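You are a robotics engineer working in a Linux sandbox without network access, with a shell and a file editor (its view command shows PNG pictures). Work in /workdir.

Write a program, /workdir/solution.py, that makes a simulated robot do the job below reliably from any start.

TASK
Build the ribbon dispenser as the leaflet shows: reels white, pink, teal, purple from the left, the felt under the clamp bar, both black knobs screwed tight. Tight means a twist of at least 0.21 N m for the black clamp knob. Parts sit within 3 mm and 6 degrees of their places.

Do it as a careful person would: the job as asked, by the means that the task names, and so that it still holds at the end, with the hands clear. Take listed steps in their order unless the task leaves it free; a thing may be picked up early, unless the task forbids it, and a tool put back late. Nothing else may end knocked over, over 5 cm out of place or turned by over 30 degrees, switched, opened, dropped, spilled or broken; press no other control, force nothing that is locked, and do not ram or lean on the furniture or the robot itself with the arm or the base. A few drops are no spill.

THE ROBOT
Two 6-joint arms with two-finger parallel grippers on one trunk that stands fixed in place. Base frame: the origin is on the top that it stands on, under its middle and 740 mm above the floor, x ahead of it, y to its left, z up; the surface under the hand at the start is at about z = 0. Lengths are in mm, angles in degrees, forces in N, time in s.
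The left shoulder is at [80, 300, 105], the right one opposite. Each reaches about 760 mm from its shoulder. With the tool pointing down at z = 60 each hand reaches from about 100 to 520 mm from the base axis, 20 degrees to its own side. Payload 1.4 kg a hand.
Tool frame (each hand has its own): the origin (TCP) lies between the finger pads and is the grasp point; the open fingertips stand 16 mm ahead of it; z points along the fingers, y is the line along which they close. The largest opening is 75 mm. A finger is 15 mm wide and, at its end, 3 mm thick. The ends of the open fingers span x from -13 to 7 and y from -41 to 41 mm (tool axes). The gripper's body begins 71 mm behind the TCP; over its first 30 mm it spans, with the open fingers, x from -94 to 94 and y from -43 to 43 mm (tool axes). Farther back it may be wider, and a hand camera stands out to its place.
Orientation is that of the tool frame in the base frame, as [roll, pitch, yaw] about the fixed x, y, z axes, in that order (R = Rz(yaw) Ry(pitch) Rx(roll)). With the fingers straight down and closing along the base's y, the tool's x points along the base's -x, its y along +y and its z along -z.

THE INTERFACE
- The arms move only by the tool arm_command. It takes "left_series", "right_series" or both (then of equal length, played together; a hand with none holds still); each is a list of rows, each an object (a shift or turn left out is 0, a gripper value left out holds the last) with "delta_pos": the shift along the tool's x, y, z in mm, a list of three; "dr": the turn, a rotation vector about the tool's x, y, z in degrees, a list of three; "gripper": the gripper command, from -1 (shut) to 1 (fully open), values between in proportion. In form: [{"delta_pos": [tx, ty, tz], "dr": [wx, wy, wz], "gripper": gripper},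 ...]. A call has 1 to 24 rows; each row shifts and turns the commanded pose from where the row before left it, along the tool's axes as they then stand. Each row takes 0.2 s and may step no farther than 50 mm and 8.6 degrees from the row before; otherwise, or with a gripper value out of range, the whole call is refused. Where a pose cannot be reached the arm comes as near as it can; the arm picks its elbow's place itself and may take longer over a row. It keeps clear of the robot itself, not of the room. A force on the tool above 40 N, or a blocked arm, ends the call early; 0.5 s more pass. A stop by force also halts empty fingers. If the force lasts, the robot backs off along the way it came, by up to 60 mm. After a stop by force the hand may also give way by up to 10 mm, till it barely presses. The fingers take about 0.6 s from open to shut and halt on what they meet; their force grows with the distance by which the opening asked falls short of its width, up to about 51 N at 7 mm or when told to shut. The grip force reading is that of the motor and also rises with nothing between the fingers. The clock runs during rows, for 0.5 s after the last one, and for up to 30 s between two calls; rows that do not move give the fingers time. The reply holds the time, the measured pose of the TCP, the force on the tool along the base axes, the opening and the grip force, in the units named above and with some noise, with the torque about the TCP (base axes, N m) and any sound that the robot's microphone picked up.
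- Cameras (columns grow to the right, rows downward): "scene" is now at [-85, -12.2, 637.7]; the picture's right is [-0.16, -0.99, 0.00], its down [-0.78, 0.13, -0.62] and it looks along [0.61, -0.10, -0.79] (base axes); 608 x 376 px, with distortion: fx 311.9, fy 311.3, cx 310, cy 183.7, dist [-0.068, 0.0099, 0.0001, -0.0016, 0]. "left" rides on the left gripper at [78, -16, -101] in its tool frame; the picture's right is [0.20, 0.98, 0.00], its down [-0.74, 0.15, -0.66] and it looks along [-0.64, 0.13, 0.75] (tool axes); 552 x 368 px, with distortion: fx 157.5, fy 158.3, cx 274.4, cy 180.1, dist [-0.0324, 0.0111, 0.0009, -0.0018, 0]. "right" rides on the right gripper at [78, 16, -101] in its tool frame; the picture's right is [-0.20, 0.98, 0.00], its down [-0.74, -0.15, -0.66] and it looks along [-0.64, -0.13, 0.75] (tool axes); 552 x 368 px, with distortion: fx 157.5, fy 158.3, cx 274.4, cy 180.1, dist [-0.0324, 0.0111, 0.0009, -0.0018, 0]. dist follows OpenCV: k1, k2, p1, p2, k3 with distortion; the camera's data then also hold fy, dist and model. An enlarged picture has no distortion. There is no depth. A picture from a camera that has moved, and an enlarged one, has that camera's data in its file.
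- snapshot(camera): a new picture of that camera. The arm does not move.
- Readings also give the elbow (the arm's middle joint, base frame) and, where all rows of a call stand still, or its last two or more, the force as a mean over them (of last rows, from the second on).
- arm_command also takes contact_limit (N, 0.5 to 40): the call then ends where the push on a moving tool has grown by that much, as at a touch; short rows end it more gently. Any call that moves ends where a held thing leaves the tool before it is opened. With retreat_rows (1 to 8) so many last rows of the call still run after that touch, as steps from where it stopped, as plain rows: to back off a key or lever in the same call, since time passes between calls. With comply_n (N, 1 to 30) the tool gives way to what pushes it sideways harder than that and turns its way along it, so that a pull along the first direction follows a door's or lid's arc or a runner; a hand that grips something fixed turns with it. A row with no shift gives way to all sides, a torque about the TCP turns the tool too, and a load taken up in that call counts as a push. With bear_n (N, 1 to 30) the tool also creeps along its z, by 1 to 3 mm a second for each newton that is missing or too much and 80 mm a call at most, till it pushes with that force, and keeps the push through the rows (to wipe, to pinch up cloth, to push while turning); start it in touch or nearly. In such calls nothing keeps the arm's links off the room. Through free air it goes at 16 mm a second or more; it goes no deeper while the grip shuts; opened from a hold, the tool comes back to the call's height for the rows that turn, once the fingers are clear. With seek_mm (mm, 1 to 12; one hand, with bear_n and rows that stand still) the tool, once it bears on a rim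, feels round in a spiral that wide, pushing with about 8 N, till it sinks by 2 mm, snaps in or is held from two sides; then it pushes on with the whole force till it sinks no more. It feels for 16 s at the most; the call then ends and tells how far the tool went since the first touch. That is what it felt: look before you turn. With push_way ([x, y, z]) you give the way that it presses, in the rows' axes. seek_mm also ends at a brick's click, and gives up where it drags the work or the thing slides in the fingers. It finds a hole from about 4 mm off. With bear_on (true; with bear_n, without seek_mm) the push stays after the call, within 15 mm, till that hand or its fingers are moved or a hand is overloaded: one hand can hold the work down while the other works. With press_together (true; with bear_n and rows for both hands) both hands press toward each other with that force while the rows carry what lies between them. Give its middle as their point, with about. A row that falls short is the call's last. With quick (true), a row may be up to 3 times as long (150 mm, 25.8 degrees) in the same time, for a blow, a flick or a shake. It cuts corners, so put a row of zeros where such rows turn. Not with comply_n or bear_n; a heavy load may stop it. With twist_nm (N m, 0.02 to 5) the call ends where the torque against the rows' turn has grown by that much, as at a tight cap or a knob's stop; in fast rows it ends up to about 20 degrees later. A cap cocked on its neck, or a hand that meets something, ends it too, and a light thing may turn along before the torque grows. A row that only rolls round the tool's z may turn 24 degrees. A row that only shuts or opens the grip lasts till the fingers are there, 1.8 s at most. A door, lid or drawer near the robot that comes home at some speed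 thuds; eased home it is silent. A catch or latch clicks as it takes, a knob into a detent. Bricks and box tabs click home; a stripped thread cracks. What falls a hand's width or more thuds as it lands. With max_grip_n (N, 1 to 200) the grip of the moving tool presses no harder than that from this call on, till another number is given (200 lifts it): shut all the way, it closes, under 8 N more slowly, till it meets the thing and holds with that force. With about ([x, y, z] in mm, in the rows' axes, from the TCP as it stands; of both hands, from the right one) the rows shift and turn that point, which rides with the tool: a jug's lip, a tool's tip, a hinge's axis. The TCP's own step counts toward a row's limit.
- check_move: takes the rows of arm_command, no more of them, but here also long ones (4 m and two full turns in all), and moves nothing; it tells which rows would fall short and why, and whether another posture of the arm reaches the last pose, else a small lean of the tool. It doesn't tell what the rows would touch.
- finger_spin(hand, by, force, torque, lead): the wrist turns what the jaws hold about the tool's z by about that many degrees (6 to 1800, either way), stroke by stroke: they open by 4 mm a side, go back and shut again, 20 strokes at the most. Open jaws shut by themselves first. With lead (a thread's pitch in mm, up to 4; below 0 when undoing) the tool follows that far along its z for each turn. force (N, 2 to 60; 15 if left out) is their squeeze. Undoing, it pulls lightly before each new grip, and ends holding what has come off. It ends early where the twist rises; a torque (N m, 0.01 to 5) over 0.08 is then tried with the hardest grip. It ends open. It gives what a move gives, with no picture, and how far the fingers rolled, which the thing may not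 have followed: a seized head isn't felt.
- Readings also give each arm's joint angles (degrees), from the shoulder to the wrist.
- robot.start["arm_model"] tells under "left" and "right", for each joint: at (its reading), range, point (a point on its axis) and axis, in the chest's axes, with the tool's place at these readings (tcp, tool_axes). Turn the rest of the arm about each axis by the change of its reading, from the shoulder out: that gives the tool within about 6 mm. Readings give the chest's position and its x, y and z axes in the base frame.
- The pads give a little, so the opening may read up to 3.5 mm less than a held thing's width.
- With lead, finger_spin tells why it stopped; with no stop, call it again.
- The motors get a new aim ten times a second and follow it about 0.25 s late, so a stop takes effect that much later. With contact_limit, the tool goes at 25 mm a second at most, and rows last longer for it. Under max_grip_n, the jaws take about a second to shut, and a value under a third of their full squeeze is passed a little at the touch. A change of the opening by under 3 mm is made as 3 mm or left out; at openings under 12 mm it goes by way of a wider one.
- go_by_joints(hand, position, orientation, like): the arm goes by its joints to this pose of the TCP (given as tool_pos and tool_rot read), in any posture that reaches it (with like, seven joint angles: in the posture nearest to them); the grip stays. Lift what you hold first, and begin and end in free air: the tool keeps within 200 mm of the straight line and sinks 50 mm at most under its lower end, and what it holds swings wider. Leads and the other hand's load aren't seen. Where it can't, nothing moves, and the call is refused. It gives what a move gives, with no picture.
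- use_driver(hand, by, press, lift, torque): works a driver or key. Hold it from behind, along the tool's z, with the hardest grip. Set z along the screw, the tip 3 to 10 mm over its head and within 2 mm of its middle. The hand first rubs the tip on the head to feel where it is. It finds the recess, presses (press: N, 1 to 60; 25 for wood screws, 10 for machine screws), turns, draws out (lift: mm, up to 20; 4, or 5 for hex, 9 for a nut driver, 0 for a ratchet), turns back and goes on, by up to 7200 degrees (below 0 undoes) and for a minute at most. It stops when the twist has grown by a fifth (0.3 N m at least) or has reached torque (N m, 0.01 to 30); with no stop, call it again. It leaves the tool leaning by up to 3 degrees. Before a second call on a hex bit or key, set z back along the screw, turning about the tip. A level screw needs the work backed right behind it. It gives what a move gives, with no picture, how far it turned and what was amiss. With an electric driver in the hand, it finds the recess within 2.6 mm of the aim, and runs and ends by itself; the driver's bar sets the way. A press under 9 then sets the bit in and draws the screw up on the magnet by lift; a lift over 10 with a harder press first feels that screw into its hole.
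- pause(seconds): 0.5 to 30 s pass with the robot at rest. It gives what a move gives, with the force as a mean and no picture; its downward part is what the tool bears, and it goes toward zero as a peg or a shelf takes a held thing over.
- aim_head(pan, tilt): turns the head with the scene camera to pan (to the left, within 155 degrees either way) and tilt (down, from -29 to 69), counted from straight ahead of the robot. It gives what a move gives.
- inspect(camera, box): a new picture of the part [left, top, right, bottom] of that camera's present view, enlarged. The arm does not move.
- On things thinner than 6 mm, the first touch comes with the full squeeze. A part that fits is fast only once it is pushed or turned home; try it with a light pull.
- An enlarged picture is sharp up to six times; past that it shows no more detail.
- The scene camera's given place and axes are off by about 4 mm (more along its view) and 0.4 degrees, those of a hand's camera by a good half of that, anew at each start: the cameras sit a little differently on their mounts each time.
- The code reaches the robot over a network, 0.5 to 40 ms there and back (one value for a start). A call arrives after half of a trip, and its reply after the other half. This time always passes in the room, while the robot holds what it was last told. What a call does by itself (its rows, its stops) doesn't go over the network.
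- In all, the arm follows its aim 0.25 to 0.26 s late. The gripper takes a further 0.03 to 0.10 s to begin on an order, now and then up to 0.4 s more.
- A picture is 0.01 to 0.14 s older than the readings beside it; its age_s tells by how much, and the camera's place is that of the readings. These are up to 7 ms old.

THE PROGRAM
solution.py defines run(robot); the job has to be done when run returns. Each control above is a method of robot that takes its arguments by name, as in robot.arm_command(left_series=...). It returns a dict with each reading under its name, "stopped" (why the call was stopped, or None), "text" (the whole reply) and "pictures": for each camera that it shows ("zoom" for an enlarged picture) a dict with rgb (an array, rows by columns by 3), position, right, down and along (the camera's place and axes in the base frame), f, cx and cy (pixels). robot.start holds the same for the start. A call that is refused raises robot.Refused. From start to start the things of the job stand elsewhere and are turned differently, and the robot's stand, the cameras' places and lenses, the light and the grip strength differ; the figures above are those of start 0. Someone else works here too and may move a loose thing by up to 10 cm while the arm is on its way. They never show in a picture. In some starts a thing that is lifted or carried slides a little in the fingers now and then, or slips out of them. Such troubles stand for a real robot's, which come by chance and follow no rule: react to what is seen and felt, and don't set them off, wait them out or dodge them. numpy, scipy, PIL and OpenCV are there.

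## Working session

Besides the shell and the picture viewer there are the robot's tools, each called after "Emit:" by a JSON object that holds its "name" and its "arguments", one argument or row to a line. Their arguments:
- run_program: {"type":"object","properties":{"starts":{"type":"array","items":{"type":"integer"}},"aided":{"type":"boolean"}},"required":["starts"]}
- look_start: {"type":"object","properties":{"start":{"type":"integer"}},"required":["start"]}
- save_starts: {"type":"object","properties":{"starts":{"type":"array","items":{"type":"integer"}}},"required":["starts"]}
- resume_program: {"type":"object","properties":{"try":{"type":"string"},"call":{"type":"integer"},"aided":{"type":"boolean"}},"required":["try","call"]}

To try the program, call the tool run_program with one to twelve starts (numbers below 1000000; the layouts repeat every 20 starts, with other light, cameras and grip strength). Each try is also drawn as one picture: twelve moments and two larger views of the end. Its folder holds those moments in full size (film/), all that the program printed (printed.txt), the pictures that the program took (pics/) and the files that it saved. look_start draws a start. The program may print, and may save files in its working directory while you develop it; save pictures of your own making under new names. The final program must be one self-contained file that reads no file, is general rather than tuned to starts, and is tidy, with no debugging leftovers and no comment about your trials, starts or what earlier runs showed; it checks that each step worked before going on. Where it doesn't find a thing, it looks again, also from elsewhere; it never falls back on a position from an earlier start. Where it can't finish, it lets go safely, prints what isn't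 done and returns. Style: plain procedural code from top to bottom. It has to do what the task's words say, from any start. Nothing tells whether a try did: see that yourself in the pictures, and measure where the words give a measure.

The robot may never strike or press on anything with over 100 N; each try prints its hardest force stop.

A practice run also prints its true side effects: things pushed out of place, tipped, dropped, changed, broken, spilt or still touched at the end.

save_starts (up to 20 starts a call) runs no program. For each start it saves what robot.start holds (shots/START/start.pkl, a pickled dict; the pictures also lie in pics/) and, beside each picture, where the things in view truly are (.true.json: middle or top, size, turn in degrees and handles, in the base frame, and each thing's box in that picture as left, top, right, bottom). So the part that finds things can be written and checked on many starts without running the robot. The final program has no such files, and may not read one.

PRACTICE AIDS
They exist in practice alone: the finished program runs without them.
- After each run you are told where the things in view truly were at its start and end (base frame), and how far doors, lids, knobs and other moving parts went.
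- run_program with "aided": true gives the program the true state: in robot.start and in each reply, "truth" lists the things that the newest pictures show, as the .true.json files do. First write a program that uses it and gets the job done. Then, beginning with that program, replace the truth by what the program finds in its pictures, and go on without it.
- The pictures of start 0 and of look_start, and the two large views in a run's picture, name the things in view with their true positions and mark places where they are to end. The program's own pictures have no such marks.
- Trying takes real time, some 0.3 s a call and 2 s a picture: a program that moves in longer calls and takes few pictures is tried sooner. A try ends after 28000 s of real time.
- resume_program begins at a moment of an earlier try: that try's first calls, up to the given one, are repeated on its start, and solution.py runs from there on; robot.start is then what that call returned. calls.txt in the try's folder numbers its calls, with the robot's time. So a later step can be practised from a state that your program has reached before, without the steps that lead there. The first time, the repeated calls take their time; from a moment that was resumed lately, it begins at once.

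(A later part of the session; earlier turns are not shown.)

```bash
cd /workdir && sed -n 900,1370p solution.py
```

```text
def park(job, hand):
    """Take the hand aside, out of the head's view of the work."""
    spot = pointing((135, 490 * SIDE[hand], 150), 35 * SIDE[hand], 8)
    if np.linalg.norm(gap(job["frames"][hand], spot)) > 40:
        travel(job, hand, spot)


# ---------------------------------------------------------------- picking and placing

# How far a fit may move a frame (mm along and degrees about x, y, z).
ROUGH, FINE = (6, 6, 6, 2.5, 2.5, 2.5), (2, 2, 2, 0.5, 0.5, 0.5)
LYING, SEATED = (3, 3, 3, 2, 2, 2), (1, 1, 2.5, 1.5, 1.5, 0.7)
SLIP = np.array([1, 0.3, 1, 0.4, 2.5, 0.4])    # a held part moves mostly between the pads, and turns about their normal
HALF_TURN, KNOB_TURNS = pose(z=180), [pose(z=turn) for turn in range(0, 360, 20)]
KNOB_FLIP = pose(KNOB_HEIGHT * UP, 180)

# Ways into an entry: poses counted from it, of which the first is still clear above it. A reel barely fits between
# its uprights, so one flange goes in first and presses its upright aside.
STRAIGHT = [[pose((0, 0, 4.5)), pose((0, 0, -5))]]
FLANGE_FIRST = [[pose((0, side * y, z), -12 * side)
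                 for y, z in ((0, 10.5), (0, 3.3), (6.5, 2.8), (6.5, 2.8), (6.5, -6))] for side in (-1, 1)]


def tip_at(point, yaw, tilt):
    """The tool's pose with the middle of the fingertips' ends at point."""
    return pointing(point, yaw, tilt) @ pose((0, 0, -16))


def strip_handling(force, level, deep, let_go):
    """On its battens a strip can be taken with the fingertips below it; on a flat top it cannot."""
    return {"hands": ("left", "right"), "width": 22, "force": force, "open": 42,
            "grips": [tip_at((0, 24, tip + 0.1 * tilt), -90, tilt) for tip in (-deep, 0.5) for tilt in (5, 15, 25, 35)],
            "alike": [np.eye(4), HALF_TURN], "probes": [(0, -STUD_Y, 0), (0, STUD_Y, 0)], "tolerance": (0.9, 0.9),
            "entry": STUD_TOP - level, "ways in": STRAIGHT, "let go": let_go, "rests": 0}


# For each kind of part: the hands to try, in order; its width between the pads, the squeeze and the opening before it;
# the tool's poses on it; the turns that bring it onto its like; the points that are steered, and how near they have to
# come; the height over its seat at which it enters; the height to lower it to and the most at which it may be let go;
# and the height at which it then rests.
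HANDLING = {
    "felt": strip_handling(15, BASE_TOP, 4, (2.5, 8.5)),
    "bar": strip_handling(35, BASE_TOP + THICKNESS["felt"], 2, (-1.5, 4.5)),
    "knob": {"hands": ("right", "left"), "width": 26, "force": 35, "open": 44,
             "grips": [tip_at((0, 0, 2 + 0.1 * abs(tilt)), 0, tilt) for tilt in (5, 20, 35, -8, -20, -32, 48)],
             "alike": KNOB_TURNS, "probes": [(0, 0, 0)], "tolerance": (0.8, 0.8),
             "entry": STUD_TOP - CLAMP_TOP, "ways in": STRAIGHT, "let go": (1, 7), "rests": 5.7},
    "upright": {"hands": ("left", "right"), "width": 11.5, "force": 200, "open": 28,
                "grips": [pointing((14, 0, 62), 0, tilt) for tilt in (25, 32, 40, 48)],
                "alike": [np.eye(4), HALF_TURN], "probes": [(-30, 0, 0), (30, 0, 0)], "tolerance": (0.7, 0.6),
                "entry": TAB, "ways in": STRAIGHT, "let go": (-4.7, 1.3), "rests": 0},
    "reel": {"hands": ("right", "left"), "width": 29.5, "force": 30, "open": 46,
             "grips": [tip_at((0, 0, tip), 0, tilt) for tip in (13, 20) for tilt in (25, 32, 40, 48)],
             "alike": [flip @ pose(y=turn) for flip in (np.eye(4), HALF_TURN) for turn in range(0, 360, 15)],
             "probes": [(-9, 0, -24), (9, 0, -24)], "tolerance": (1.5, 1.2),
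             "entry": 39.7, "ways in": FLANGE_FIRST, "let go": (8, 12), "rests": 0}}


def spare(cost, width, opening, force, grips, stands, passes=False):
    return {"cost": cost, "width": width, "open": opening, "force": force, "grips": grips, "stands": stands,
            "passes": passes}


def by_faces(tilts, off_middle=28):
    return [pose(MIDDLES["upright"]) @ pointing((0, 0, 0), 0, tilt) @ pose((0, 0, -off_middle)) for tilt in tilts]


def by_tab(tilts):
    return [tip_at((0, 0, 3.5 if tilt < 0 else 2), 90, tilt) @ pose((0, 0, 2)) for tilt in tilts]


# Ways to set a part down so that it can be taken to its seat. For a part that has fallen there are spare grips: from
# these it is passed to the other hand, or set down in a way that brings it a step nearer.
STANDS = {**{strip: [resting(strip, y=y) for y in (0, 45, -45)] for strip in THICKNESS},
          "knob": [resting("knob", x) @ turn for x in (0, 35) for turn in KNOB_TURNS[:18 if x else 1]],
          "upright": [resting("upright")], "reel": [resting("reel", x, y) for x in (0, 15, -15) for y in (0, 20, -20)]}
SPARE_GRIPS = {
    **{strip: [spare(10, thickness, 24, 15,
                     [pose(MIDDLES[strip], y=y) @ tip_at((0, 24, 0), -90, 10) for y in (90, -90)], STANDS[strip])]
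       for strip, thickness in THICKNESS.items()},
    "knob": [spare(10, 26, 38, 35, [tip_at(MIDDLES["knob"], 0, tilt) @ pose((0, 0, 6)) for tilt in (70, 85, -70)],
                   STANDS["knob"]),
             spare(12, 26, 40, 35, [KNOB_FLIP @ tip_at((0, 0, 6.5), 0, tilt) for tilt in (48, -32, 40)],
                   [resting("knob", 102) @ turn for turn in KNOB_TURNS]),
             spare(15, 13, 24, 25, [pose(MIDDLES["knob"], x=90) @ tip_at((0, 0, tip), 0, 0) for tip in (-3, 5)],
                   [resting("knob", -90)])],
    "upright": [spare(8, 11.5, 28, 200, by_faces((50, -45, 0)), STANDS["upright"]),
                spare(10, 59, 75, 50, by_tab((-90, -105, -120, -75)), [resting("upright", x) for x in (90, -90)], True),
                spare(11, 11.5, 28, 200, by_faces((135, -135, 180, 90, -90)),
                      [resting("upright", y=y) for y in (90, -90, 180)], True),
                spare(13, 11.5, 24, 200, by_faces((55, 40, 70, -55, 90, -90, 125, -125, 180), 44),
                      [resting("upright", y=y) for y in (0, 90, -90, 180)], True),
                spare(15, 59, 75, 50, by_tab((115, 130)), [resting("upright", x) for x in (90, -90)], True)],
    "reel": [spare(10, 51, 68, 20,
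                   [tip_at((0, -14.3 * np.sign(tilt), 0), 90, tilt) @ pose((0, 0, 9)) for tilt in (45, -45, 55)],
                   STANDS["reel"]),
             spare(12, 47, 68, 20, [tip_at((0, 0, -4), 90, tilt) for tilt in (0, -20)], STANDS["reel"])]}


def standing(job):
    """The known things that no hand holds."""
    return [name for name, holder in job["holder"].items() if holder not in SIDE]


def place_hand(job, hand):
    """Find the hand's true pose from all that its camera sees."""
    return fit(job, [look(job, hand)], standing(job), {hand: ROUGH}, [(hand, standing(job))])


def cramped(arm, poses, wanted):
    """The cost of poses at which the joints have less room than wanted."""
    room = least_room(arm, poses)
    return 0.6 * max(0, wanted - room) + 3 * max(0, 2 - room)


def best_seat(job, hand, name, seat, grip):
    """How awkward it is to put the part in with this grip, and the seat: a knob's is turned to suit.

    Besides room in its joints, the arm wants a bent elbow: stretched out, it answers small steps with jumps."""
    arm, options = job["arms"][hand], []
    for T in [seat @ turn for turn in KNOB_TURNS] if kind_of(name) == "knob" else [seat]:
        poses = [moved(job["frames"]["base"] @ T @ grip, (0, 0, z)) for z in (0, HANDLING[kind_of(name)]["entry"] + 15)]
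        stretch = np.clip(52 - solve_joints(arm, poses[1])[0][2], 0, 30)
        options.append((cramped(arm, poses, 8) + 0.1 * stretch + 0.06 * poses[0][0, 0], T))
    return min(options, key=lambda option: option[0])


def can_seat(job, name, seat):
    """Whether the hand holds the part so that it can take it to its seat."""
    return (job["hold"] is HANDLING[kind_of(name)]
            and best_seat(job, job["holder"][name], name, seat, tool_for(job, name, pose()))[0] < 16)


def drawn_back(T, distance):
    """A tool pose moved upward, within the plane of its finger pads."""
    return moved(T, distance * unit(UP - T[2, 1] * T[:3, 1]))


def crowded(job, hand, T, opening, surroundings):
    """The cost of coming down to T with the hand open, among the other things, the boards and the robot's shoulders."""
    things, boards, shoulders = surroundings
    clear = clearance(job, hand, [T, drawn_back(T, 25)], things, opening, False)
    return (max(0, 8 - clear) + max(0, -clear) + 2 * max(0, 1 - clearance(job, hand, [T], boards, opening))
            + 0.15 * max(0, 10 - clearance(job, hand, [T], shoulders, opening, False)))


def plan_grip(job, name, seat):
    """The best way to take a part: its merit, the hand, the kind of grip, the grip, how wide the hand opens for it, and
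    a turn of the part onto its like."""
    rule, lying, best = HANDLING[kind_of(name)], place_of(job, name), (-30,)
    for hold in [rule] + SPARE_GRIPS[kind_of(name)]:
        for rank, hand in enumerate(rule["hands"]):
            surroundings = (obstacles(job, hand, BOARDS + (name,)), obstacles(job, hand, PARTS), SHOULDER_SOLIDS)
            for order, grip in enumerate(hold["grips"]):
                most = -hold.get("cost", 0) - 1.5 * rank - 0.3 * order
                if most < best[0]:
                    break
                cost, goal = best_seat(job, hand, name, seat, grip) if hold is rule else (0, None)
                for turn in rule["alike"]:
                    T = lying @ turn @ grip
                    aim = job["frames"]["base"] @ goal @ grip if hold is rule else pointing((0, 0, 0), -30 * SIDE[hand])
                    merit = most - cost - 0.005 * np.linalg.norm(gap(T, aim)[3:])
                    merit -= 3 * sum(np.linalg.norm(gap(T, miss)) < 18 for miss in job["misses"])
                    if T[2, 2] > -0.5 or merit < best[0]:
                        continue
                    merit -= cramped(job["arms"][hand], [T, drawn_back(T, 45)], 6)
                    for risk, opening in ((0, hold["open"]), (2.5, hold["width"] + 8)):
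                        if merit - risk > best[0]:
                            here = merit - risk - crowded(job, hand, T, opening, surroundings)
                            if here > best[0] and clear_of_robot(job, hand, T):
                                best = here, hand, hold, grip, opening, turn
    return best


def clear_way(job, hand):
    """Send the other hand aside."""
    if -SIDE[hand] * job["frames"][OTHER[hand]][1, 3] < 400:
        park(job, OTHER[hand])


def see_lying(job, hand, name):
    """Find a loose part with the camera of the hand that is about to take it."""
    views, before = [look(job, hand, corners_of(job, name), 15)], job["frames"][name]
    for scale in (1, 3):
        met = fit(job, views, standing(job), {hand: FINE, name: scale * np.array(LYING)}, [(name, [name])])
        if met[name] > 0.45 + 0.05 * scale:
            return
        job["frames"][name] = before
    raise Failed(f"{name} is not where it was")


def grips(job, hand):
    """Whether the fingers stand as far apart as the grip in use wants them."""
    return abs(job["arms"][hand]["opening"] - job["hold"]["width"]) < max(4, 0.16 * job["hold"]["width"])


def find_held(job, hand, name):
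    """Find the part in the hand: it may have slid down and swung between the pads. Returns whether it was found."""
    frames, views, trials = job["frames"], [look(job, hand, corners_of(job, name), 15)], []
    down, before = -frames[hand][2, :3] * (1, 0, 1), frames["slip"]
    for slide, swing in [(0, 0)] + [(slide, swing) for slide in (6, 18) for swing in (0, -15, 15, -30, 30)]:
        frames["slip"] = pose(slide * down, y=swing) @ before
        met = fit(job, views, [name], {"slip": (4 if slide else 2.5) * SLIP}, [("slip", [name])])[name]
        trials.append((met - 0.08 * bool(slide), frames["slip"]))
        if met > 0.76 and not slide:
            break
    met, best = max(trials, key=lambda trial: trial[0])
    frames["slip"] = best if met > 0.5 else before
    return met > 0.5


def see_held(job, hand, name):
    if not (grips(job, hand) and find_held(job, hand, name)):
        raise Failed(f"{name} is not in the hand as it should be")


def close_on(job, hand, name, hold, grip, opening):
    """Bring the open hand to a part, guided by its camera, and shut it."""
    frames = job["frames"]
    travel(job, hand, drawn_back(frames[name] @ grip, 45), opening)
    place_hand(job, hand)
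    for height in (22, 0):
        see_lying(job, hand, name)
        aside = step_between(frames[hand], frames[name] @ grip)[1]
        if abs(aside) > (opening - hold["width"]) / 4:
            reach(job, hand, frames[hand] @ pose((0, aside, 0)), tries=1)
        reach(job, hand, drawn_back(frames[name] @ grip, height), 1.2, tries=2 if height else 3)
    see_lying(job, hand, name)
    if np.linalg.norm(gap(frames[hand], frames[name] @ grip)[:3]) > 1.8:
        reach(job, hand, frames[name] @ grip)
    set_grip(job, hand, 0, hold["force"])
    job["hold"] = hold
    hand_over(job, name, hand)


def take(job, name, seat):
    """Pick a loose part up, if possible with a grip that suits its seat."""
    frames, plan = job["frames"], plan_grip(job, name, seat)
    if len(plan) == 1:
        raise Failed(f"no way to take hold of {name}")
    _, hand, hold, grip, opening, turn = plan
    frames[name] = frames[name] @ turn
    job["misses"].append(frames[name] @ grip)
    clear_way(job, hand)
    close_on(job, hand, name, hold, grip, opening)
    reach(job, hand, moved(frames[hand], (0, 0, 30)), tries=1)
    see_held(job, hand, name)
    job["misses"] = []


def plan_pass(job, name, seat):
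    """A pose in which both hands can hold the part, the other hand's grip, and a turn of the part onto its like."""
    giver, rule, held = job["holder"][name], HANDLING[kind_of(name)], tool_for(job, name, pose())
    taker, giving, best = OTHER[giver], solids_of({giver: held}, bodies_of_hand(job, giver, 75)), (-15, None)
    for grip in rule["grips"]:
        for turn in rule["alike"]:
            apart = clearance(job, taker, [turn @ grip], giving, rule["open"] + 12, False)
            most = -min(6, best_seat(job, taker, name, seat, grip)[0]) - 0.2 * (30 - apart) - 2 * max(0, 15 - apart)
            for angles in Rotation.random(3000, 0).as_euler("xyz", degrees=True) if most > best[0] else []:
                T = pose((320, 0, 190), *angles) @ pose(-MIDDLES[kind_of(name)])
                tools = {giver: T @ held, taker: T @ turn @ grip}
                if all(A[2, 2] < -0.3 and SIDE[hand] * A[1, 2] < -0.45 for hand, A in tools.items()):
                    merit = most - sum(0.2 * cramped(job["arms"][hand], [A, drawn_back(A, 60)], 30)
                                       for hand, A in tools.items())
                    best = max(best, (merit, (T, grip, turn)), key=lambda option: option[0])
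    return best[1]


def pass_on(job, name, T, grip, turn):
    """Hold the part out at T for the other hand, and let go when that has it."""
    frames, giver, rule = job["frames"], job["holder"][name], HANDLING[kind_of(name)]
    travel(job, giver, tool_for(job, name, T))
    place_hand(job, giver)
    see_held(job, giver, name)
    hand_over(job, name, None)
    frames[name] = frames[name] @ turn
    try:
        close_on(job, OTHER[giver], name, rule, grip, rule["open"] + 12)
        see_held(job, OTHER[giver], name)
    except job["mishaps"]:
        hand_over(job, name, giver)
        raise
    set_grip(job, giver, min(75, job["arms"][giver]["opening"] + 18))
    move(job, giver, frames[giver] @ pose((0, 0, -50)), stride=8)
    see_held(job, OTHER[giver], name)


def plan_rest(job, name, seat):
    """A pose on the free table to set the held part down in, and from which it is easy to take again."""
    hand, base, grip = job["holder"][name], job["frames"]["base"], tool_for(job, name, pose())
    spots = [(base[0, 3] / 2 - 8, y, 0) for y in (0, 60, -60, 120, -120)]
    spots += [carry(base, (x, 505 * SIDE[hand], 0)) for x in (40, -30)]
    others, options = obstacles(job, hand) + SHOULDER_SOLIDS, []
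    for stand in (T for T in job["hold"].get("stands", STANDS[kind_of(name)]) if (T @ grip)[2, 2] < -0.45):
        for yaw in range(0, 360, 30):
            merit, best = -12, None
            for rank, spot in enumerate(spots):
                T = pose(spot, z=yaw) @ stand
                here = -0.1 * rank - cramped(job["arms"][hand], [T @ grip, moved(T @ grip, (0, 0, 40))], 8)
                if here > merit:
                    here -= 0.3 * max(0, 25 - clearance(job, hand, [T @ grip], others, 75, False))
                    here -= 2 * max(0, -1 - clearance(job, hand, [T @ grip], []))
                if here > merit and clear_of_robot(job, hand, T @ grip):
                    merit, best = here, T
            if best is not None:
                there = {**job, "frames": {**job["frames"], name: best}, "holder": {**job["holder"], name: None}}
                options.append((merit + plan_grip(there, name, seat)[0], best))
        if options and max(merit for merit, _ in options) > -4:
            break
    if not options:
        raise Failed(f"no place to set {name} down")
    merit, T = max(options, key=lambda option: option[0])
    return T


def set_down(job, name, seat):
    """Set the held part down on the table, and draw the hand away."""
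    hand, T = job["holder"][name], plan_rest(job, name, seat)
    clear_way(job, hand)
    travel(job, hand, moved(tool_for(job, name, T), (0, 0, 30)))
    place_hand(job, hand)
    find_held(job, hand, name)
    for height in (8, -1.5):
        reach(job, hand, moved(tool_for(job, name, T), (0, 0, height)), 1.5, 4, tries=2)
    set_grip(job, hand, job["arms"][hand]["opening"] + 18)
    job["frames"][name], job["holder"][name] = T, None
    reach(job, hand, drawn_back(job["frames"][hand], 45), tries=1)


def built_up(job):
    return ["base"] + [name for name, holder in job["holder"].items() if holder == "base"]


def look_at_seat(job, hand, name, seat):
    """Views of a part near its seat, with the base around it. A strip's far end is seen by the head."""
    base = job["frames"]["base"]
    if name in THICKNESS:
        return [look(job, hand, carry(base @ seat, np.vstack(prism(rectangle(65, 60, 40, 60), 0, 40, 2)))),
                look(job, "scene", carry(base @ seat, np.vstack(prism(rectangle(22, 45, 8, -75), 0, 40, 2))))]
    around = np.vstack(prism(rectangle(58, 50, 5, np.clip(seat[1, 3], -80, 80)), BASE_TOP, BASE_TOP + 1, 2))
    return [look(job, hand, np.vstack([corners_of(job, name), carry(base, around)]))]


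def watch(job, hand, name, seat):
    """Find the held part and the base in the same pictures. Returns how far its probe points are from their places."""
    built, probes = built_up(job), HANDLING[kind_of(name)]["probes"]
    met = fit(job, look_at_seat(job, hand, name, seat), built + [name], {hand: FINE, "slip": SLIP},
              [(hand, built), ("slip", [name])])
    if met[name] < 0.66:
        see_held(job, hand, name)
    if max(met[n] for n in built if kind_of(n) in ("base", "upright")) < 0.5:
        raise Failed("the base is not where it was")
    return carry(inv(job["frames"]["base"] @ seat) @ place_of(job, name), probes) - probes


def steer(job, hand, name, goal, lead=None, detour=(), share=1.0, stride=4.0):
    """Take the held part toward goal (in the base's frame), with the steps of a detour laid over the way.

    The command leads the arm by lead, or by as much as it does now."""
    arm, frames = job["arms"][hand], job["frames"]
    miss = gap(frames[hand], tool_for(job, name, frames["base"] @ goal))
    aim = bridged(arm["read"], share * miss + (gap(arm["read"], arm["aim"]) if lead is None else lead))
    whole = gap(arm["aim"], aim)
    way = [bridged(arm["aim"], whole * k / len(detour) + step) for k, step in enumerate(detour, 1)]
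    if send(job, hand, way + [aim], stride):
        raise Failed(f"{name} met something")


def line_up(job, hand, name, hover):
    """Bring the held part to hover. It arrives by the same stroke each time, so that the joints' friction repeats."""
    across = unit(np.cross(UP, job["frames"][hand][:3, 3] - job["arms"][hand]["point"][0]))
    stroke = [np.r_[10 * UP + 4 * across, 1.5, 1.5, 2], np.r_[10 * UP, 0, 0, 0]]
    watch(job, hand, name, hover)
    share = 1.0
    for _ in range(6):
        steer(job, hand, name, hover, detour=stroke, share=share)
        miss = watch(job, hand, name, hover)
        aside = np.max(np.abs(miss[:, :2]) / HANDLING[kind_of(name)]["tolerance"])
        if aside < 1 and np.abs(miss[:, 2]).max() < 2.5:
            break
        share = 0.7 if np.abs(miss).max() < 2.5 else 1.0


def dip(job, hand, name, way):
    """Lead the part along a way into its entry. Returns whether it went in."""
    for goal in way:
        steer(job, hand, name, goal)
    miss = watch(job, hand, name, way[-1])
    if 3 <= miss[:, 2].max() < 4.6:
        steer(job, hand, name, way[-1])
        miss = watch(job, hand, name, way[-1])
    return miss[:, 2].max() < 3 and np.abs(miss[:, :2]).max() < 4


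def lower(job, hand, name, seat, lead):
    """Lower the part that has entered; where it catches, sway it under a light push. Returns whether it is down."""
    rule, frames, stuck = HANDLING[kind_of(name)], job["frames"], 0
    height = step_between(frames["base"] @ seat, place_of(job, name))[2]
    for step in range(12):
        goal = moved(seat, (0, 0, max(height - (6 if stuck else 11), rule["let go"][0])))
        if step:
            lead = lead + gap(frames[hand], tool_for(job, name, frames["base"] @ goal)) * (0.6, 0.6, 0, 0.6, 0.3, 0.6)
        turn = 90 + 35 * (stuck // 2) * (-1) ** stuck
        sway = [np.r_[carry(pose(z=turn + 170 * k), (4, 0, 0)), 0, 0, 0.8 * (-1) ** (k + stuck)]
                for k in range(2) if stuck]
        steer(job, hand, name, goal, lead, sway, stride=0.8 if stuck else 4)
        now = watch(job, hand, name, seat)[:, 2].max()
        if now < rule["let go"][1] + 0.3 * stuck:
            return True
        stuck, height = stuck + 1 if height - now < 1.5 else 0, now
        if stuck > 4:
            break
    return False


def insert(job, hand, name, seat):
    """Feed the held part into its seat. Where it catches, lift it and try again a little to the side."""
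    arm, rule = job["arms"][hand], HANDLING[kind_of(name)]
    for attempt in range(8):
        dither = carry(pose(z=137 * attempt), (0.35 * ((attempt + 1) // 3), 0, rule["entry"]))
        hover, *way = [seat @ moved(T, dither) for T in rule["ways in"][attempt % len(rule["ways in"])]]
        line_up(job, hand, name, hover)
        above, lead = arm["aim"], gap(arm["read"], arm["aim"])
        if dip(job, hand, name, way) and lower(job, hand, name, seat, lead):
            return
        if send(job, hand, [lifted(arm, arm["aim"], above[2, 3] + 8, 0), above], 4):
            break
    raise Failed(f"{name} does not go in")


def see_seated(job, hand, name, seat):
    """How far the part is from its seat: mm sideways, mm too high, and degrees of tilt; endless if it is not seen."""
    probes, before = HANDLING[kind_of(name)]["probes"], job["frames"][name]
    met = fit(job, look_at_seat(job, hand, name, seat), built_up(job), {hand: FINE, name: SEATED},
              [(hand, ["base"]), (name, [name])])
    T = inv(seat) @ job["frames"][name]
    if met[name] < 0.5:
        job["frames"][name] = before
        return np.inf, np.inf, np.inf
    return np.linalg.norm(T[:2, 3]), np.max((carry(T, probes) - probes)[:, 2]), lean(T)


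def sits(job, hand, name, seat):
    """Whether a part that no hand holds has come to rest in its seat. If so, it belongs to the base from now on."""
    rests = HANDLING[kind_of(name)]["rests"]
    job["frames"][name], job["holder"][name] = moved(seat, (0, 0, rests)), "base"
    aside, high, tilt = see_seated(job, hand, name, seat)
    if aside > 2 or high > rests + 2.2 or tilt > 4:
        hand_over(job, name, None)
    return job["holder"][name] == "base"


def put_in(job, name, seat):
    """Carry the held part to its seat, let it go there, and see that it has come to rest as it should."""
    rule, frames, hand = HANDLING[kind_of(name)], job["frames"], job["holder"][name]
    seat = best_seat(job, hand, name, seat, tool_for(job, name, pose()))[1]
    clear_way(job, hand)
    height = rule["entry"] + rule["ways in"][0][0][2, 3] + 18
    travel(job, hand, tool_for(job, name, moved(frames["base"] @ seat, (0, 0, height))))
    see_held(job, hand, name)
    place_hand(job, hand)
    insert(job, hand, name, seat)
    set_grip(job, hand, rule["width"] + 9)
    hand_over(job, name, None)
    move(job, hand, moved(frames[hand], (0, 0, 42 if kind_of(name) == "upright" else 30)), stride=8)
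    if not sits(job, hand, name, seat):
        raise Failed(f"{name} is not down in its place")


# ---------------------------------------------------------------- screwing the knobs down
```

```bash
cd /workdir && sed -n 1370,1860p solution.py
```

```text
TIGHT_READING = 0.55    # N m as read: about 0.1 of it is the wrist's friction, the rest is twice the least twist asked


def plan_strokes(job, name):
    """The hand that can turn the knob farthest in one stroke, the yaw at which a stroke begins, and its angle."""
    centre, best = place_of(job, name)[:3, 3], (0,)
    for hand, arm in job["arms"].items():
        things, free = obstacles(job, hand, [n for n in job["holder"] if n in (name, "felt", "bar")]), 0
        for yaw in range(-210, 211, 15):
            poses = [pointing(centre + (0, 0, z), yaw) for z in (21, 60)]
            outward = centre - arm["point"][0]
            fine = (abs(yaw - np.degrees(np.arctan2(outward[1], outward[0]))) < 130 and least_room(arm, poses) > 5
                    and clearance(job, hand, poses[:1], things, 40, False) > 8)
            free = free + 1 if fine else 0
            angle = min(180, (free - 1) // 2 * 30)
            merit = angle - 0.05 * np.linalg.norm(outward) + 0.01 * free
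            if angle >= 60 and merit > best[0]:
                best = merit, hand, yaw - ((free - 1) * 15 - angle) / 2, angle
    if not best[0]:
        raise Failed(f"no hand can turn {name}")
    return best[1:]


def roll(job, hand, angle, pace, **options):
    """Turn the tool about its z. Returns the twist that it then exerts, and whether the torque stopped it."""
    arm, count = job["arms"][hand], int(np.ceil(abs(angle) / pace))
    rows = [{"dr": [0, 0, angle / count]}] * count
    reply = take_reading(job, job["robot"].arm_command(**{hand + "_series": rows}, **options))
    arm["aim"] = arm["read"] if reply["stopped"] or "out of reach" in reply["text"] else arm["aim"] @ pose(z=angle)
    return reply[hand + "_moment"][2], bool(reply["stopped"])


def screw_down(job, name, seat):
    """Turn the knob down stroke by stroke, till it is on the bar and bears the twist."""
    frames = job["frames"]
    hand, first, angle = plan_strokes(job, name)

    def above_knob(height):
        return pointing(carry(frames["base"] @ seat, (0, 0, frames[name][2, 3] - seat[2, 3] + height)), first)

    def turned():
        return (first - heading(frames[hand] @ pointing((0, 0, 0))) + 60) % 360 - 60

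    clear_way(job, hand)
    travel(job, hand, above_knob(50), 42)
    place_hand(job, hand)
    reach(job, hand, above_knob(35), tries=1)
    turns_on_bar = 0
    for _ in range(int(3600 / angle)):
        aside, high, _ = see_seated(job, hand, name, seat @ pose(z=heading(frames[name]) - heading(seat)))
        if aside > 2.5 or high > 9:
            if frames[name][2, 3] - seat[2, 3] > 4.5:
                hand_over(job, name, None)
            raise Failed(f"{name} is not on its stud")
        if turns_on_bar >= 4:
            hand_over(job, name, None)
            frames[name] = frames[name] @ KNOB_FLIP
            raise Failed(f"{name} spins freely on the bar and has to be turned over")
        turns_on_bar += (high < 1.5) * angle / 360
        reach(job, hand, above_knob(20.5), 1.3)
        if set_grip(job, hand, 0, 200 if high < 2.2 else 30) < 20:
            raise Failed(f"the fingers missed {name}")
        if high > 4:
            send(job, hand, [moved(job["arms"][hand]["aim"], (0, 0, -3))])
        twist, held = roll(job, hand, angle, 12, twist_nm=0.2)
        firm = 0
        while held and firm < 2 and turned() < angle + 6:
            twist = roll(job, hand, 3, 3)[0]
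            firm = firm + 1 if twist > TIGHT_READING else 0
            held = twist > 0.1 or high < 1.2
        set_grip(job, hand, 42)
        if firm == 2:
            reach(job, hand, moved(frames[hand], (0, 0, 30)), tries=1)
            if see_seated(job, hand, name, seat @ pose(z=heading(frames[name]) - heading(seat)))[1] > 2:
                raise Failed(f"{name} is jammed above the bar")
            return
        roll(job, hand, -turned(), 16)
    raise Failed(f"{name} does not get tight")


# ---------------------------------------------------------------- finding the things

# A part's colour against the table's: red over green, blue over green and brightness, all as logarithms.
COLOURS = {"base": (0.32, -0.44, -0.42), "rack": (0.14, -0.28, -0.25), "tray": (0.14, -0.28, -0.25),
           "felt": (-0.56, -0.46, -0.8), "bar": (0.01, 0.02, -0.2), "knob": (0.0, 0.05, -1.35),
           "upright": (0.34, -0.46, -0.8), "white": (0.01, 0.0, -0.05), "pink": (0.57, 0.27, -0.55),
           "teal": (-1.05, 0.04, -1.0), "purple": (0.33, 0.7, -0.65)}

# The ways that a part can rest on a level support, each with the angle after which it looks the same again; and the
# ways that it can lie after a fall, leaning on something.
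RESTS = {"base": [(pose(), 360)], "rack": [(pose(z=-90), 180)], "tray": [(pose(), 180)],
         "felt": [(pose(), 180)], "bar": [(pose(), 180)],
         "knob": [(pose(), 1), (pose((0, 0, 3), y=28), 360), (resting("knob", y=90), 180)],
         "upright": [(pose((0, 0, -8)), 180), (resting("upright", x=90), 360)],
         "reel": [(resting("reel"), 180), (resting("reel", x=77), 360)]}
TUMBLES = {**{strip: [resting(strip, x, y) for x in (0, 5, 10, 16) for y in (0, 90)] for strip in THICKNESS},
           "knob": [resting("knob", x) for x in (15, 30, 45, 60, 75)],
           "upright": [resting("upright", x, y) for x in range(0, 90, 18)
                       for y in np.linspace(0, 360, round(20 * np.cos(np.radians(x))), endpoint=False)],
           "reel": [moved(resting("reel", x), (0, 0, z)) for x in range(0, 91, 15) for z in (0, 45)]}

# From where a hand's camera looks for a lost thing, and the part of the table that it sees from there.
OUTLOOKS = [("left", pointing((270, -130, 190), -90, 30), (150, -330)),
            ("right", pointing((270, 130, 190), 90, 30), (150, 330)),
            ("right", pointing((330, -380, 170), -10, 15), (380, -400)),
            ("left", pointing((330, 300, 170), 0, 15), (380, 300)),
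            ("left", pointing((370, 20, 160), -35, 15), (400, 0))]
TABLE_MIDDLE = np.array([300.0, -60])
TABLE_CELLS = [(x, y) for y in (0, 220, -220, 440, -440) for x in (380, 160)]


def from_above(job, views):
    """Views from one place, redrawn as if the camera looked straight down, with a pixel for each mm of the table."""
    camera = chained(job["frames"], views[0]["chain"])
    x, y = np.meshgrid(np.arange(-40, 680), np.arange(760, -760, -1))
    table = carry(inv(camera), np.c_[x.ravel(), y.ravel(), np.zeros(x.size)])
    canvas = np.zeros((*x.shape, 3), np.uint8)
    for view in views:
        pixels = np.where(table[:, 2:] > 20, project(view, table), -9).reshape(*x.shape, 2).astype(np.float32)
        cv2.remap(view["rgb"], pixels, None, cv2.INTER_LINEAR, canvas, cv2.BORDER_TRANSPARENT)
    picture = {"rgb": canvas, "f": camera[2, 3], "cx": camera[0, 3] + 40.5, "cy": 760.5 - camera[1, 3]}
    view = make_view(picture, views[0]["chain"] + [inv(camera) @ pose(camera[:3, 3], x=180)])
    red, green, blue = np.log(view["smooth"] + 8).transpose(2, 0, 1)
    tints = np.dstack([red - green, blue - green, (red + green + blue) / 3])
    near = np.s_[260:-260:4, 100:480:4]
    off_boards = support(job, "table", np.c_[x[near].ravel(), y[near].ravel()]).reshape(x[near].shape) == 0
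    middle = tints[near][canvas[near].any(axis=2) & off_boards]
    low, high = np.percentile(middle[:, 2], (65, 92))
    view["tints"] = tints - np.median(middle[(middle[:, 2] >= low) & (middle[:, 2] <= high)], axis=0)
    view["bare"] = 1 / (1 + (np.linalg.norm(view["tints"][:, :, :2], axis=2) / 0.16) ** 4)
    return view


def likeness(job, view, name):
    """How well each pixel has the part's colour: the hue counts most. Pixels that show another known part do not."""
    colour = np.array(COLOURS[name.split()[0]], np.float32)
    depth, (u, v) = np.linalg.norm(colour[:2]), unit(colour[:2])
    spread = 0.1 + 0.35 * depth, 0.1 + 0.12 * depth, 0.45 - 0.25 * colour[2]
    axes = np.array([(u, v, 0), (-v, u, 0), (0, 0, 1)]).T / spread
    alike = 1 / (1 + np.sum(((view["tints"] - colour) @ axes.astype(np.float32)) ** 2, axis=2) ** 2)
    others = [body_of(job, other) for other in standing(job) if other != name and kind_of(other) == kind_of(name)]
    for _, points, _, _ in solids_of(job["frames"], others):
        pixels = project(view, carry(inv(chained(job["frames"], view["chain"])), points))
        cv2.fillConvexPoly(alike, cv2.convexHull(pixels.astype(np.int32)), 0.25)
    return alike


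def pixel_values(image, spots, *layer):
    row, column = (np.clip(spots[..., k] + 0.5, 0, image.shape[-1 - k] - 1).astype(int) for k in (1, 0))
    return image[(*layer, row, column)]


def colour_fit(view, name, alike, outline):
    """How well the inside of an outline has the part's colour. For some, that colour must also end at the outline."""
    if kind_of(name) in ("rack", "tray", "knob"):
        outward = (7 if name not in BOARDS else 10) * unit(outline - outline.mean(axis=-2, keepdims=True))
        outside = outline + outward
        around = pixel_values(view["bare"], outside) if name in BOARDS else 1 - pixel_values(alike, outside)
        return np.sqrt(np.minimum(1, 1.7 * np.mean(pixel_values(alike, outline - outward) * around, axis=-1)))
    trios = np.random.default_rng(0).integers(outline.shape[-2], size=(3, 40))
    return np.sqrt(pixel_values(alike, sum(outline[..., pick, :] for pick in trios) / 3).mean(axis=-1))


def support(job, name, places):
    """The height of the table or board at these places."""
    level = np.zeros(len(places))
    boards = [body_of(job, board) for board in BOARDS if board in job["holder"] and name not in BOARDS]
    for planes, _, _, high in solids_of(job["frames"], boards):
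        sides = planes[np.abs(planes[:, 2]) < 0.5]
        level = np.where(np.all(places @ sides[:, :2].T + sides[:, 3] < 0, axis=1), np.maximum(level, high[2]), level)
    return np.where(level > 4, np.maximum(level, BATTEN_TOP), level) if name in THICKNESS else level


def guess_poses(job, view, name, alike, rest, period, centre):
    """For each turn of the resting part, its likeliest place around centre, with a score for its edges and colour."""
    shifts = np.stack(np.meshgrid(*[np.arange(-120.0, 121, 4)] * 2), axis=2).reshape(-1, 2)
    for other in standing(job):
        if other != name and (other in BOARDS) == (name in BOARDS):
            apart = np.linalg.norm(centre + shifts - place_of(job, other)[:2, 3], axis=1)
            shifts = shifts[apart > (150 if name in BOARDS else 20)]
    shifts = np.c_[shifts, support(job, name, centre + shifts)]
    form, distances, guesses = SHAPES[kind_of(name)], edge_distances(view)[:, 1:-1, 1:-1], []
    size = np.linalg.norm(carry(rest, form["edges"][:, :3])[:, :2], axis=1).max()
    for yaw in np.arange(0, period, np.clip(400 / size, 3, 20)):
        T = pose((*centre, 0), z=yaw) @ rest
        body = make_body(name, form, ["shift", T])
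        pixels, normals, weights, slopes = visible_edges({**job["frames"], "shift": pose()}, view, body, [], ["shift"])
        if len(pixels) < 10:
            continue
        pick = np.searchsorted(np.cumsum(weights), np.linspace(0.005, 0.995, 64) * weights.sum())
        pixels, slopes = pixels[pick], slopes[pick, :, :3]
        turn = np.round(np.degrees(np.arctan2(normals[pick, 1], normals[pick, 0])) / 15).astype(int) % 12
        middles = pixels.mean(axis=0) + (shifts @ slopes.mean(axis=0).T)[:, None] + circle(6, count=4)
        likely = shifts if name in BOARDS else shifts[pixel_values(alike, middles).max(axis=1) > 0.3]
        if len(likely):
            outlines = pixels + (likely @ slopes.reshape(-1, 3).T).reshape(len(likely), -1, 2)
            edges = np.mean(1 / (1 + (pixel_values(distances, outlines, turn) / 3.5) ** 2), axis=1)
            best = np.argsort(-edges)[:len(edges) if name in BOARDS else 60]
            score = edges[best] * colour_fit(view, name, alike, outlines[best])
            guesses.append((score.max(), moved(T, likely[best[score.argmax()]])))
    return guesses


def leans_on_nothing(job, name, T):
    """Whether a knob at T is tipped although nothing stands under its raised side."""
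    if kind_of(name) != "knob" or not 0.2 < abs(T[2, 2]) < 0.97:
        return False
    points = carry(T, SHAPES["knob"]["solids"][0][1])
    footprint = shape(solids=[prism(points[:, :2], points[:, 2].min() + 8, points[:, 2].min() + 9, 2)])
    return separation(solids_of({}, [make_body(name, footprint, [])]), obstacles(job, "", [name])) > 5.5


def judge_pose(job, view, name, alike, T, loose):
    """Refine a guessed pose, on its support or loose in space. Returns how well it then fits (0 to 1), and the pose."""
    middle, others = carry(T, MIDDLES[kind_of(name)]), scenery(job)
    shift, swing = pose(middle), 6 if 15 < lean(T) < 80 else 0.3
    spread = 4, 4, 6 if name == "base" else 0.5, swing, swing, 5.0
    if loose:
        sight = chained(job["frames"], view["chain"])[:3, 3] - middle
        shift[:3, :3], spread = Rotation.align_vectors([sight], [UP])[0].as_matrix(), (4, 4, 12, 7, 7, 7.0)
    frames, spreads = {**job["frames"], "shift": shift}, {"shift": np.array(spread)}
    body = make_body(name, SHAPES[kind_of(name)], ["shift", inv(shift) @ T])
    for _ in range(2 * loose):
        search(frames, [view], [body], others, spreads, 1000)
    met = refine(frames, [view], [body], others, spreads, {"shift": shift})[name]
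    pixels, _, weights, _ = visible_edges(frames, view, body, others)
    seen = weights.sum() / max(1, visible_edges(frames, view, body, [])[2].sum())
    colour = colour_fit(view, name, alike, pixels) if len(pixels) > 10 else 0.0
    merit = met * colour * min(1, 0.35 + seen) * (1 - lean(T) / 900)
    rivals = [body_of(job, n) for n in standing(job) if n != name and (n in BOARDS) == (name in BOARDS)]
    if separation(solids_of(frames, [body]), solids_of(frames, rivals)) < -6:
        merit = 0.0
    merit *= 0.8 if leans_on_nothing(job, name, chained(frames, body["chain"])) else 1
    return merit - 0.04 * loose, chained(frames, body["chain"])


def locate(job, view, name, cells, loose):
    """The best fit of the part around these places in a view from above: resting on its support, or lying anyhow."""
    alike, results, kind = likeness(job, view, name), [(0.0, None)], kind_of(name)
    for rests in [RESTS[kind] + [(T, 360) for T in TUMBLES[kind]]] if loose else [[rest] for rest in RESTS[kind]]:
        guesses = [g for cell in cells for rest in rests for g in guess_poses(job, view, name, alike, *rest, cell)]
        chosen, most = [], 16 if loose else 4
        for _, T in sorted(guesses, key=lambda guess: -guess[0])[:300]:
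            if len(chosen) < most and all(np.linalg.norm(gap(T, A) * (1, 1, 1, 0.5, 0.5, 0.5)) > 9 for A in chosen):
                chosen.append(T)
        if loose:
            chosen += [place_of(job, name)] + [moved(job["frames"]["base"] @ seat, (0, 0, z)) for what, seat in STEPS
                                               if kind_of(what) == kind for z in (0, HANDLING[kind]["entry"])]
        results += [judge_pose(job, view, name, alike, T, loose) for T in chosen]
    return max(results, key=lambda result: result[0])


def survey(job):
    """A sharp view of the whole table from the head, joined from enlarged pictures."""
    width, height = job["whole"]["scene"]["size"]
    boxes = [[int(x * width), int(y * height), int((x + 0.36) * width), int((y + 0.36) * height)]
             for y in (0.29, 0.64) for x in (0.0, 0.32, 0.64)]
    pictures = [job["robot"].inspect(camera="scene", box=box)["pictures"]["zoom"] for box in boxes]
    return from_above(job, [make_view(picture, ["scene"]) for picture in pictures])


def overview(job, hand, spot):
    """A view from above, taken by a hand's camera."""
    clear_way(job, hand)
    travel(job, hand, spot, 75)
    if standing(job):
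        place_hand(job, hand)
    width, height = job["whole"][hand]["size"]
    boxes = [[int(x * width), 0, int((x + 0.55) * width), int(0.55 * height)] for x in (0.0, 0.45, 0.225)]
    pictures = [job["robot"].inspect(camera=hand, box=box)["pictures"]["zoom"] for box in boxes]
    enlarged = [make_view(picture, job["whole"][hand]["chain"]) for picture in pictures]
    return from_above(job, [look(job, hand)] + enlarged)


def spot_in(job, view, name, least, afresh=False):
    """Look for a thing in a view from above: where it was, near there, then all over the table. Notes where it lies."""
    least, known = least + (0.1 if kind_of(name) in ("knob", "base") else 0), name in job["holder"]
    results = [(0.0, None)]
    if known:
        results = [judge_pose(job, view, name, likeness(job, view, name), place_of(job, name), False)]
    if afresh or results[0][0] < least + 0.1:
        ways = (False, True) if known and name not in BOARDS else (False,)
        results += [locate(job, view, name, [usual_place(job, name)], loose) for loose in ways]
    if max(merit for merit, _ in results) < least + 0.1:
        results.append(locate(job, view, name, TABLE_CELLS, False))
    merit, T = max(results, key=lambda result: result[0])
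    if merit > least:
        if known and kind_of(name) == "knob" and T[:3, 2] @ place_of(job, name)[:3, 2] < 0:
            T = T @ KNOB_FLIP    # its faces look alike, so it is taken to have tipped as little as possible
        job["frames"][name], job["holder"][name] = T, None
    return merit > least


def usual_place(job, name):
    """Where to begin looking for a thing: where it was last, else on its board, which lies beside the base."""
    board, side = ("tray", -1) if kind_of(name) in ("tray", "knob", "reel") else ("rack", 1)
    for known in (name, board):
        if known in job["holder"]:
            return place_of(job, known)[:2, 3]
    return TABLE_MIDDLE if name == "base" else carry(job["frames"]["base"], (0, 290 * side, 0))[:2]


def face_table(job):
    """Turn the head to the middle of the table."""
    take_reading(job, job["robot"].aim_head(pan=0, tilt=52))
    picture = job["robot"].snapshot(camera="scene")["pictures"]["scene"]
    job["frames"]["scene"], job["whole"]["scene"] = camera_pose(picture), make_view(picture, ["scene"])


def take_stock(job):
    """With the arms aside, find the base, the boards and the loose parts that the head can see."""
    for hand in SIDE:
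        park(job, hand)
    frames, view = job["frames"], survey(job)
    if spot_in(job, view, "base", 0.62):
        frames["scene"] = moved(frames["scene"], (0, 0, -frames["base"][2, 3]))
    elif "base" not in job["holder"]:
        look_closer(job, "base", 0)
        take_stock(job)
        return
    frames["base"] = pose((*frames["base"][:2, 3], 0), z=heading(frames["base"]))
    job["lost"] = [name for name in ("rack", "tray", *PARTS)
                   if not job["holder"].get(name) and not spot_in(job, view, name, 0.55 if name in BOARDS else 0.62)]


def outlook_over(place, aside):
    """The hand on the side of a place on the table, and a pose from which its camera sees that place."""
    hand = "left" if place[1] > 0 else "right"
    shoulder = np.array([SHOULDER_X, SHOULDER_Y * SIDE[hand]])
    outward = place - shoulder
    distance = np.clip(np.linalg.norm(outward) - 130, 185, 400)
    yaw = np.degrees(np.arctan2(outward[1], outward[0]) + aside / distance)
    return hand, pose((*shoulder, 0), z=yaw) @ pointing((distance, 0, 160), 0, 10)


def look_closer(job, name, failures):
    """Look at a part with a hand's camera, from another side after each failure; for a lost one, from one outlook after
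    the other. Returns that hand."""
    near, lost = usual_place(job, name), name in job["lost"]
    outlooks = [outlook[:2] for outlook in sorted(OUTLOOKS, key=lambda outlook: np.linalg.norm(outlook[2] - near))]
    outlooks.insert(0 if name in job["holder"] else 1, outlook_over(near, (0, 0, 80, -80)[failures % 4]))
    for hand, spot in outlooks:
        view = overview(job, hand, spot)
        found = spot_in(job, view, name, 0.55, failures > 0)
        if found or not lost:
            job["lost"] = [other for other in job["lost"] if other != name]
            return hand
    raise Failed(f"{name} is nowhere to be seen")


# ---------------------------------------------------------------- the job

def get_ready(job):
    """Raise the hands, place their cameras on them, and swing them aside."""
    for hand, side in SIDE.items():
        start = job["frames"][hand]
        move(job, hand, moved(start, (-20, 0, 150 - start[2, 3])))
        for x, y in ((200, 440), (150, 490), (270, 400)):
            move(job, hand, pointing((x, y * side, 150), 0, 12))
            if calibrate_mount(job, hand):
                break
    face_table(job)


def next_of(job, kind, tries):
    """Of the like parts that are not done: the one begun with, unless it keeps failing, else the nearest one."""
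    def rank(name):
        far = np.inf if name in job["lost"] else np.linalg.norm(gap(job["frames"]["base"], place_of(job, name))[:3])
        return not job["holder"].get(name), tries.count(name) // 3, -tries.count(name), far
    return min((name for name in PARTS if name.split()[0] == kind and name not in job["done"]), key=rank)


def back_off(job):
    """Draw the hands up out of the work, and see what they still hold."""
    for hand, arm in job["arms"].items():
        for name in load_of(job, hand) if arm["opening"] < 3 else []:
            hand_over(job, name, None)
        if not load_of(job, hand) and arm["opening"] < 42:
            set_grip(job, hand, 42)
        if job["frames"][hand][2, 3] < 135:
            move(job, hand, drawn_back(job["frames"][hand], 45), stride=8)
        for name in load_of(job, hand):
            find_held(job, hand, name)


def fetch(job, name, seat, failures):
    """Get a loose part into a hand so that it can go to its seat: straight away, by way of the other hand, or after
    turning it over on the table."""
    for turned_over in range(4):
        if turned_over or failures or name in job["lost"]:
            hand = look_closer(job, name, failures)
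            lying = place_of(job, name)
            seated = job["frames"]["base"] @ moved(seat, HANDLING[kind_of(name)]["rests"] * UP)
            if np.linalg.norm(gap(lying, seated)[:3]) < 6 and lying[2, 2] > -0.5 and sits(job, hand, name, seat):
                return
            job["frames"][name] = lying
        take(job, name, seat)
        plan = job["hold"].get("passes") and plan_pass(job, name, seat)
        if plan:
            pass_on(job, name, *plan)
        if can_seat(job, name, seat):
            return
        set_down(job, name, seat)
    raise Failed(f"{name} cannot be set upright")


def mount(job, kind, seat):
    """Put a part of this kind into its seat. After a mishap, look at everything anew and try again."""
    tries = []
    while len(tries) < 15:
        name = next_of(job, kind, tries)
        try:
            if tries:
                back_off(job)
                if job["holder"].get(name) in SIDE and (len(tries) % 2 == 0 or not can_seat(job, name, seat)):
                    set_down(job, name, seat)
                take_stock(job)
            if not job["holder"].get(name):
                fetch(job, name, seat, tries.count(name))
            if job["holder"][name] in SIDE:
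                put_in(job, name, seat)
            if kind == "knob":
                screw_down(job, name, seat)
            return name
        except job["mishaps"] as mishap:
            print(f"Trying again: {mishap}")
            tries.append(name)
    raise Failed(f"{name} could not be put in")


def check_work(job):
    """With the hands aside, look the dispenser over. A part that has left its seat counts as loose again."""
    for hand in SIDE:
        park(job, hand)
    built = built_up(job)
    unfastened = {name: SEATED for name in built if kind_of(name) in ("upright", "reel")}
    view = look(job, "scene", corners_of(job, *built))
    met = fit(job, [view], built, {"scene": FINE, **unfastened}, [("scene", built)])
    for name in unfastened:
        if met[name] < 0.3:
            hand_over(job, name, None)
            del job["done"][name]


def build(job):
    """Take the steps that are not done, in the leaflet's order."""
    for step, (kind, seat) in enumerate(STEPS):
        if step not in job["done"].values():
            name = mount(job, kind, seat)
            job["done"][name], job["frames"][name] = step, seat


def give_up(job):
    """Put down what is held and take the hands away from the work."""
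    try:
        back_off(job)
        for hand in SIDE:
            for name in load_of(job, hand):
                set_down(job, name, pose())
            park(job, hand)
    except job["mishaps"] as mishap:
        print("While making room:", mishap)
        for hand in SIDE:
            set_grip(job, hand, 60)


def run(robot):
    job = begin(robot)
    try:
        get_ready(job)
        for _ in range(3):
            take_stock(job)
            build(job)
            check_work(job)
            if len(job["done"]) == len(PARTS):
                break
    except job["mishaps"] as mishap:
        print("Stopped:", mishap)
        give_up(job)
    undone = [name for name in PARTS if name not in job["done"]]
    print("Not done: " + ", ".join(undone) if undone else "The dispenser is built.")
```

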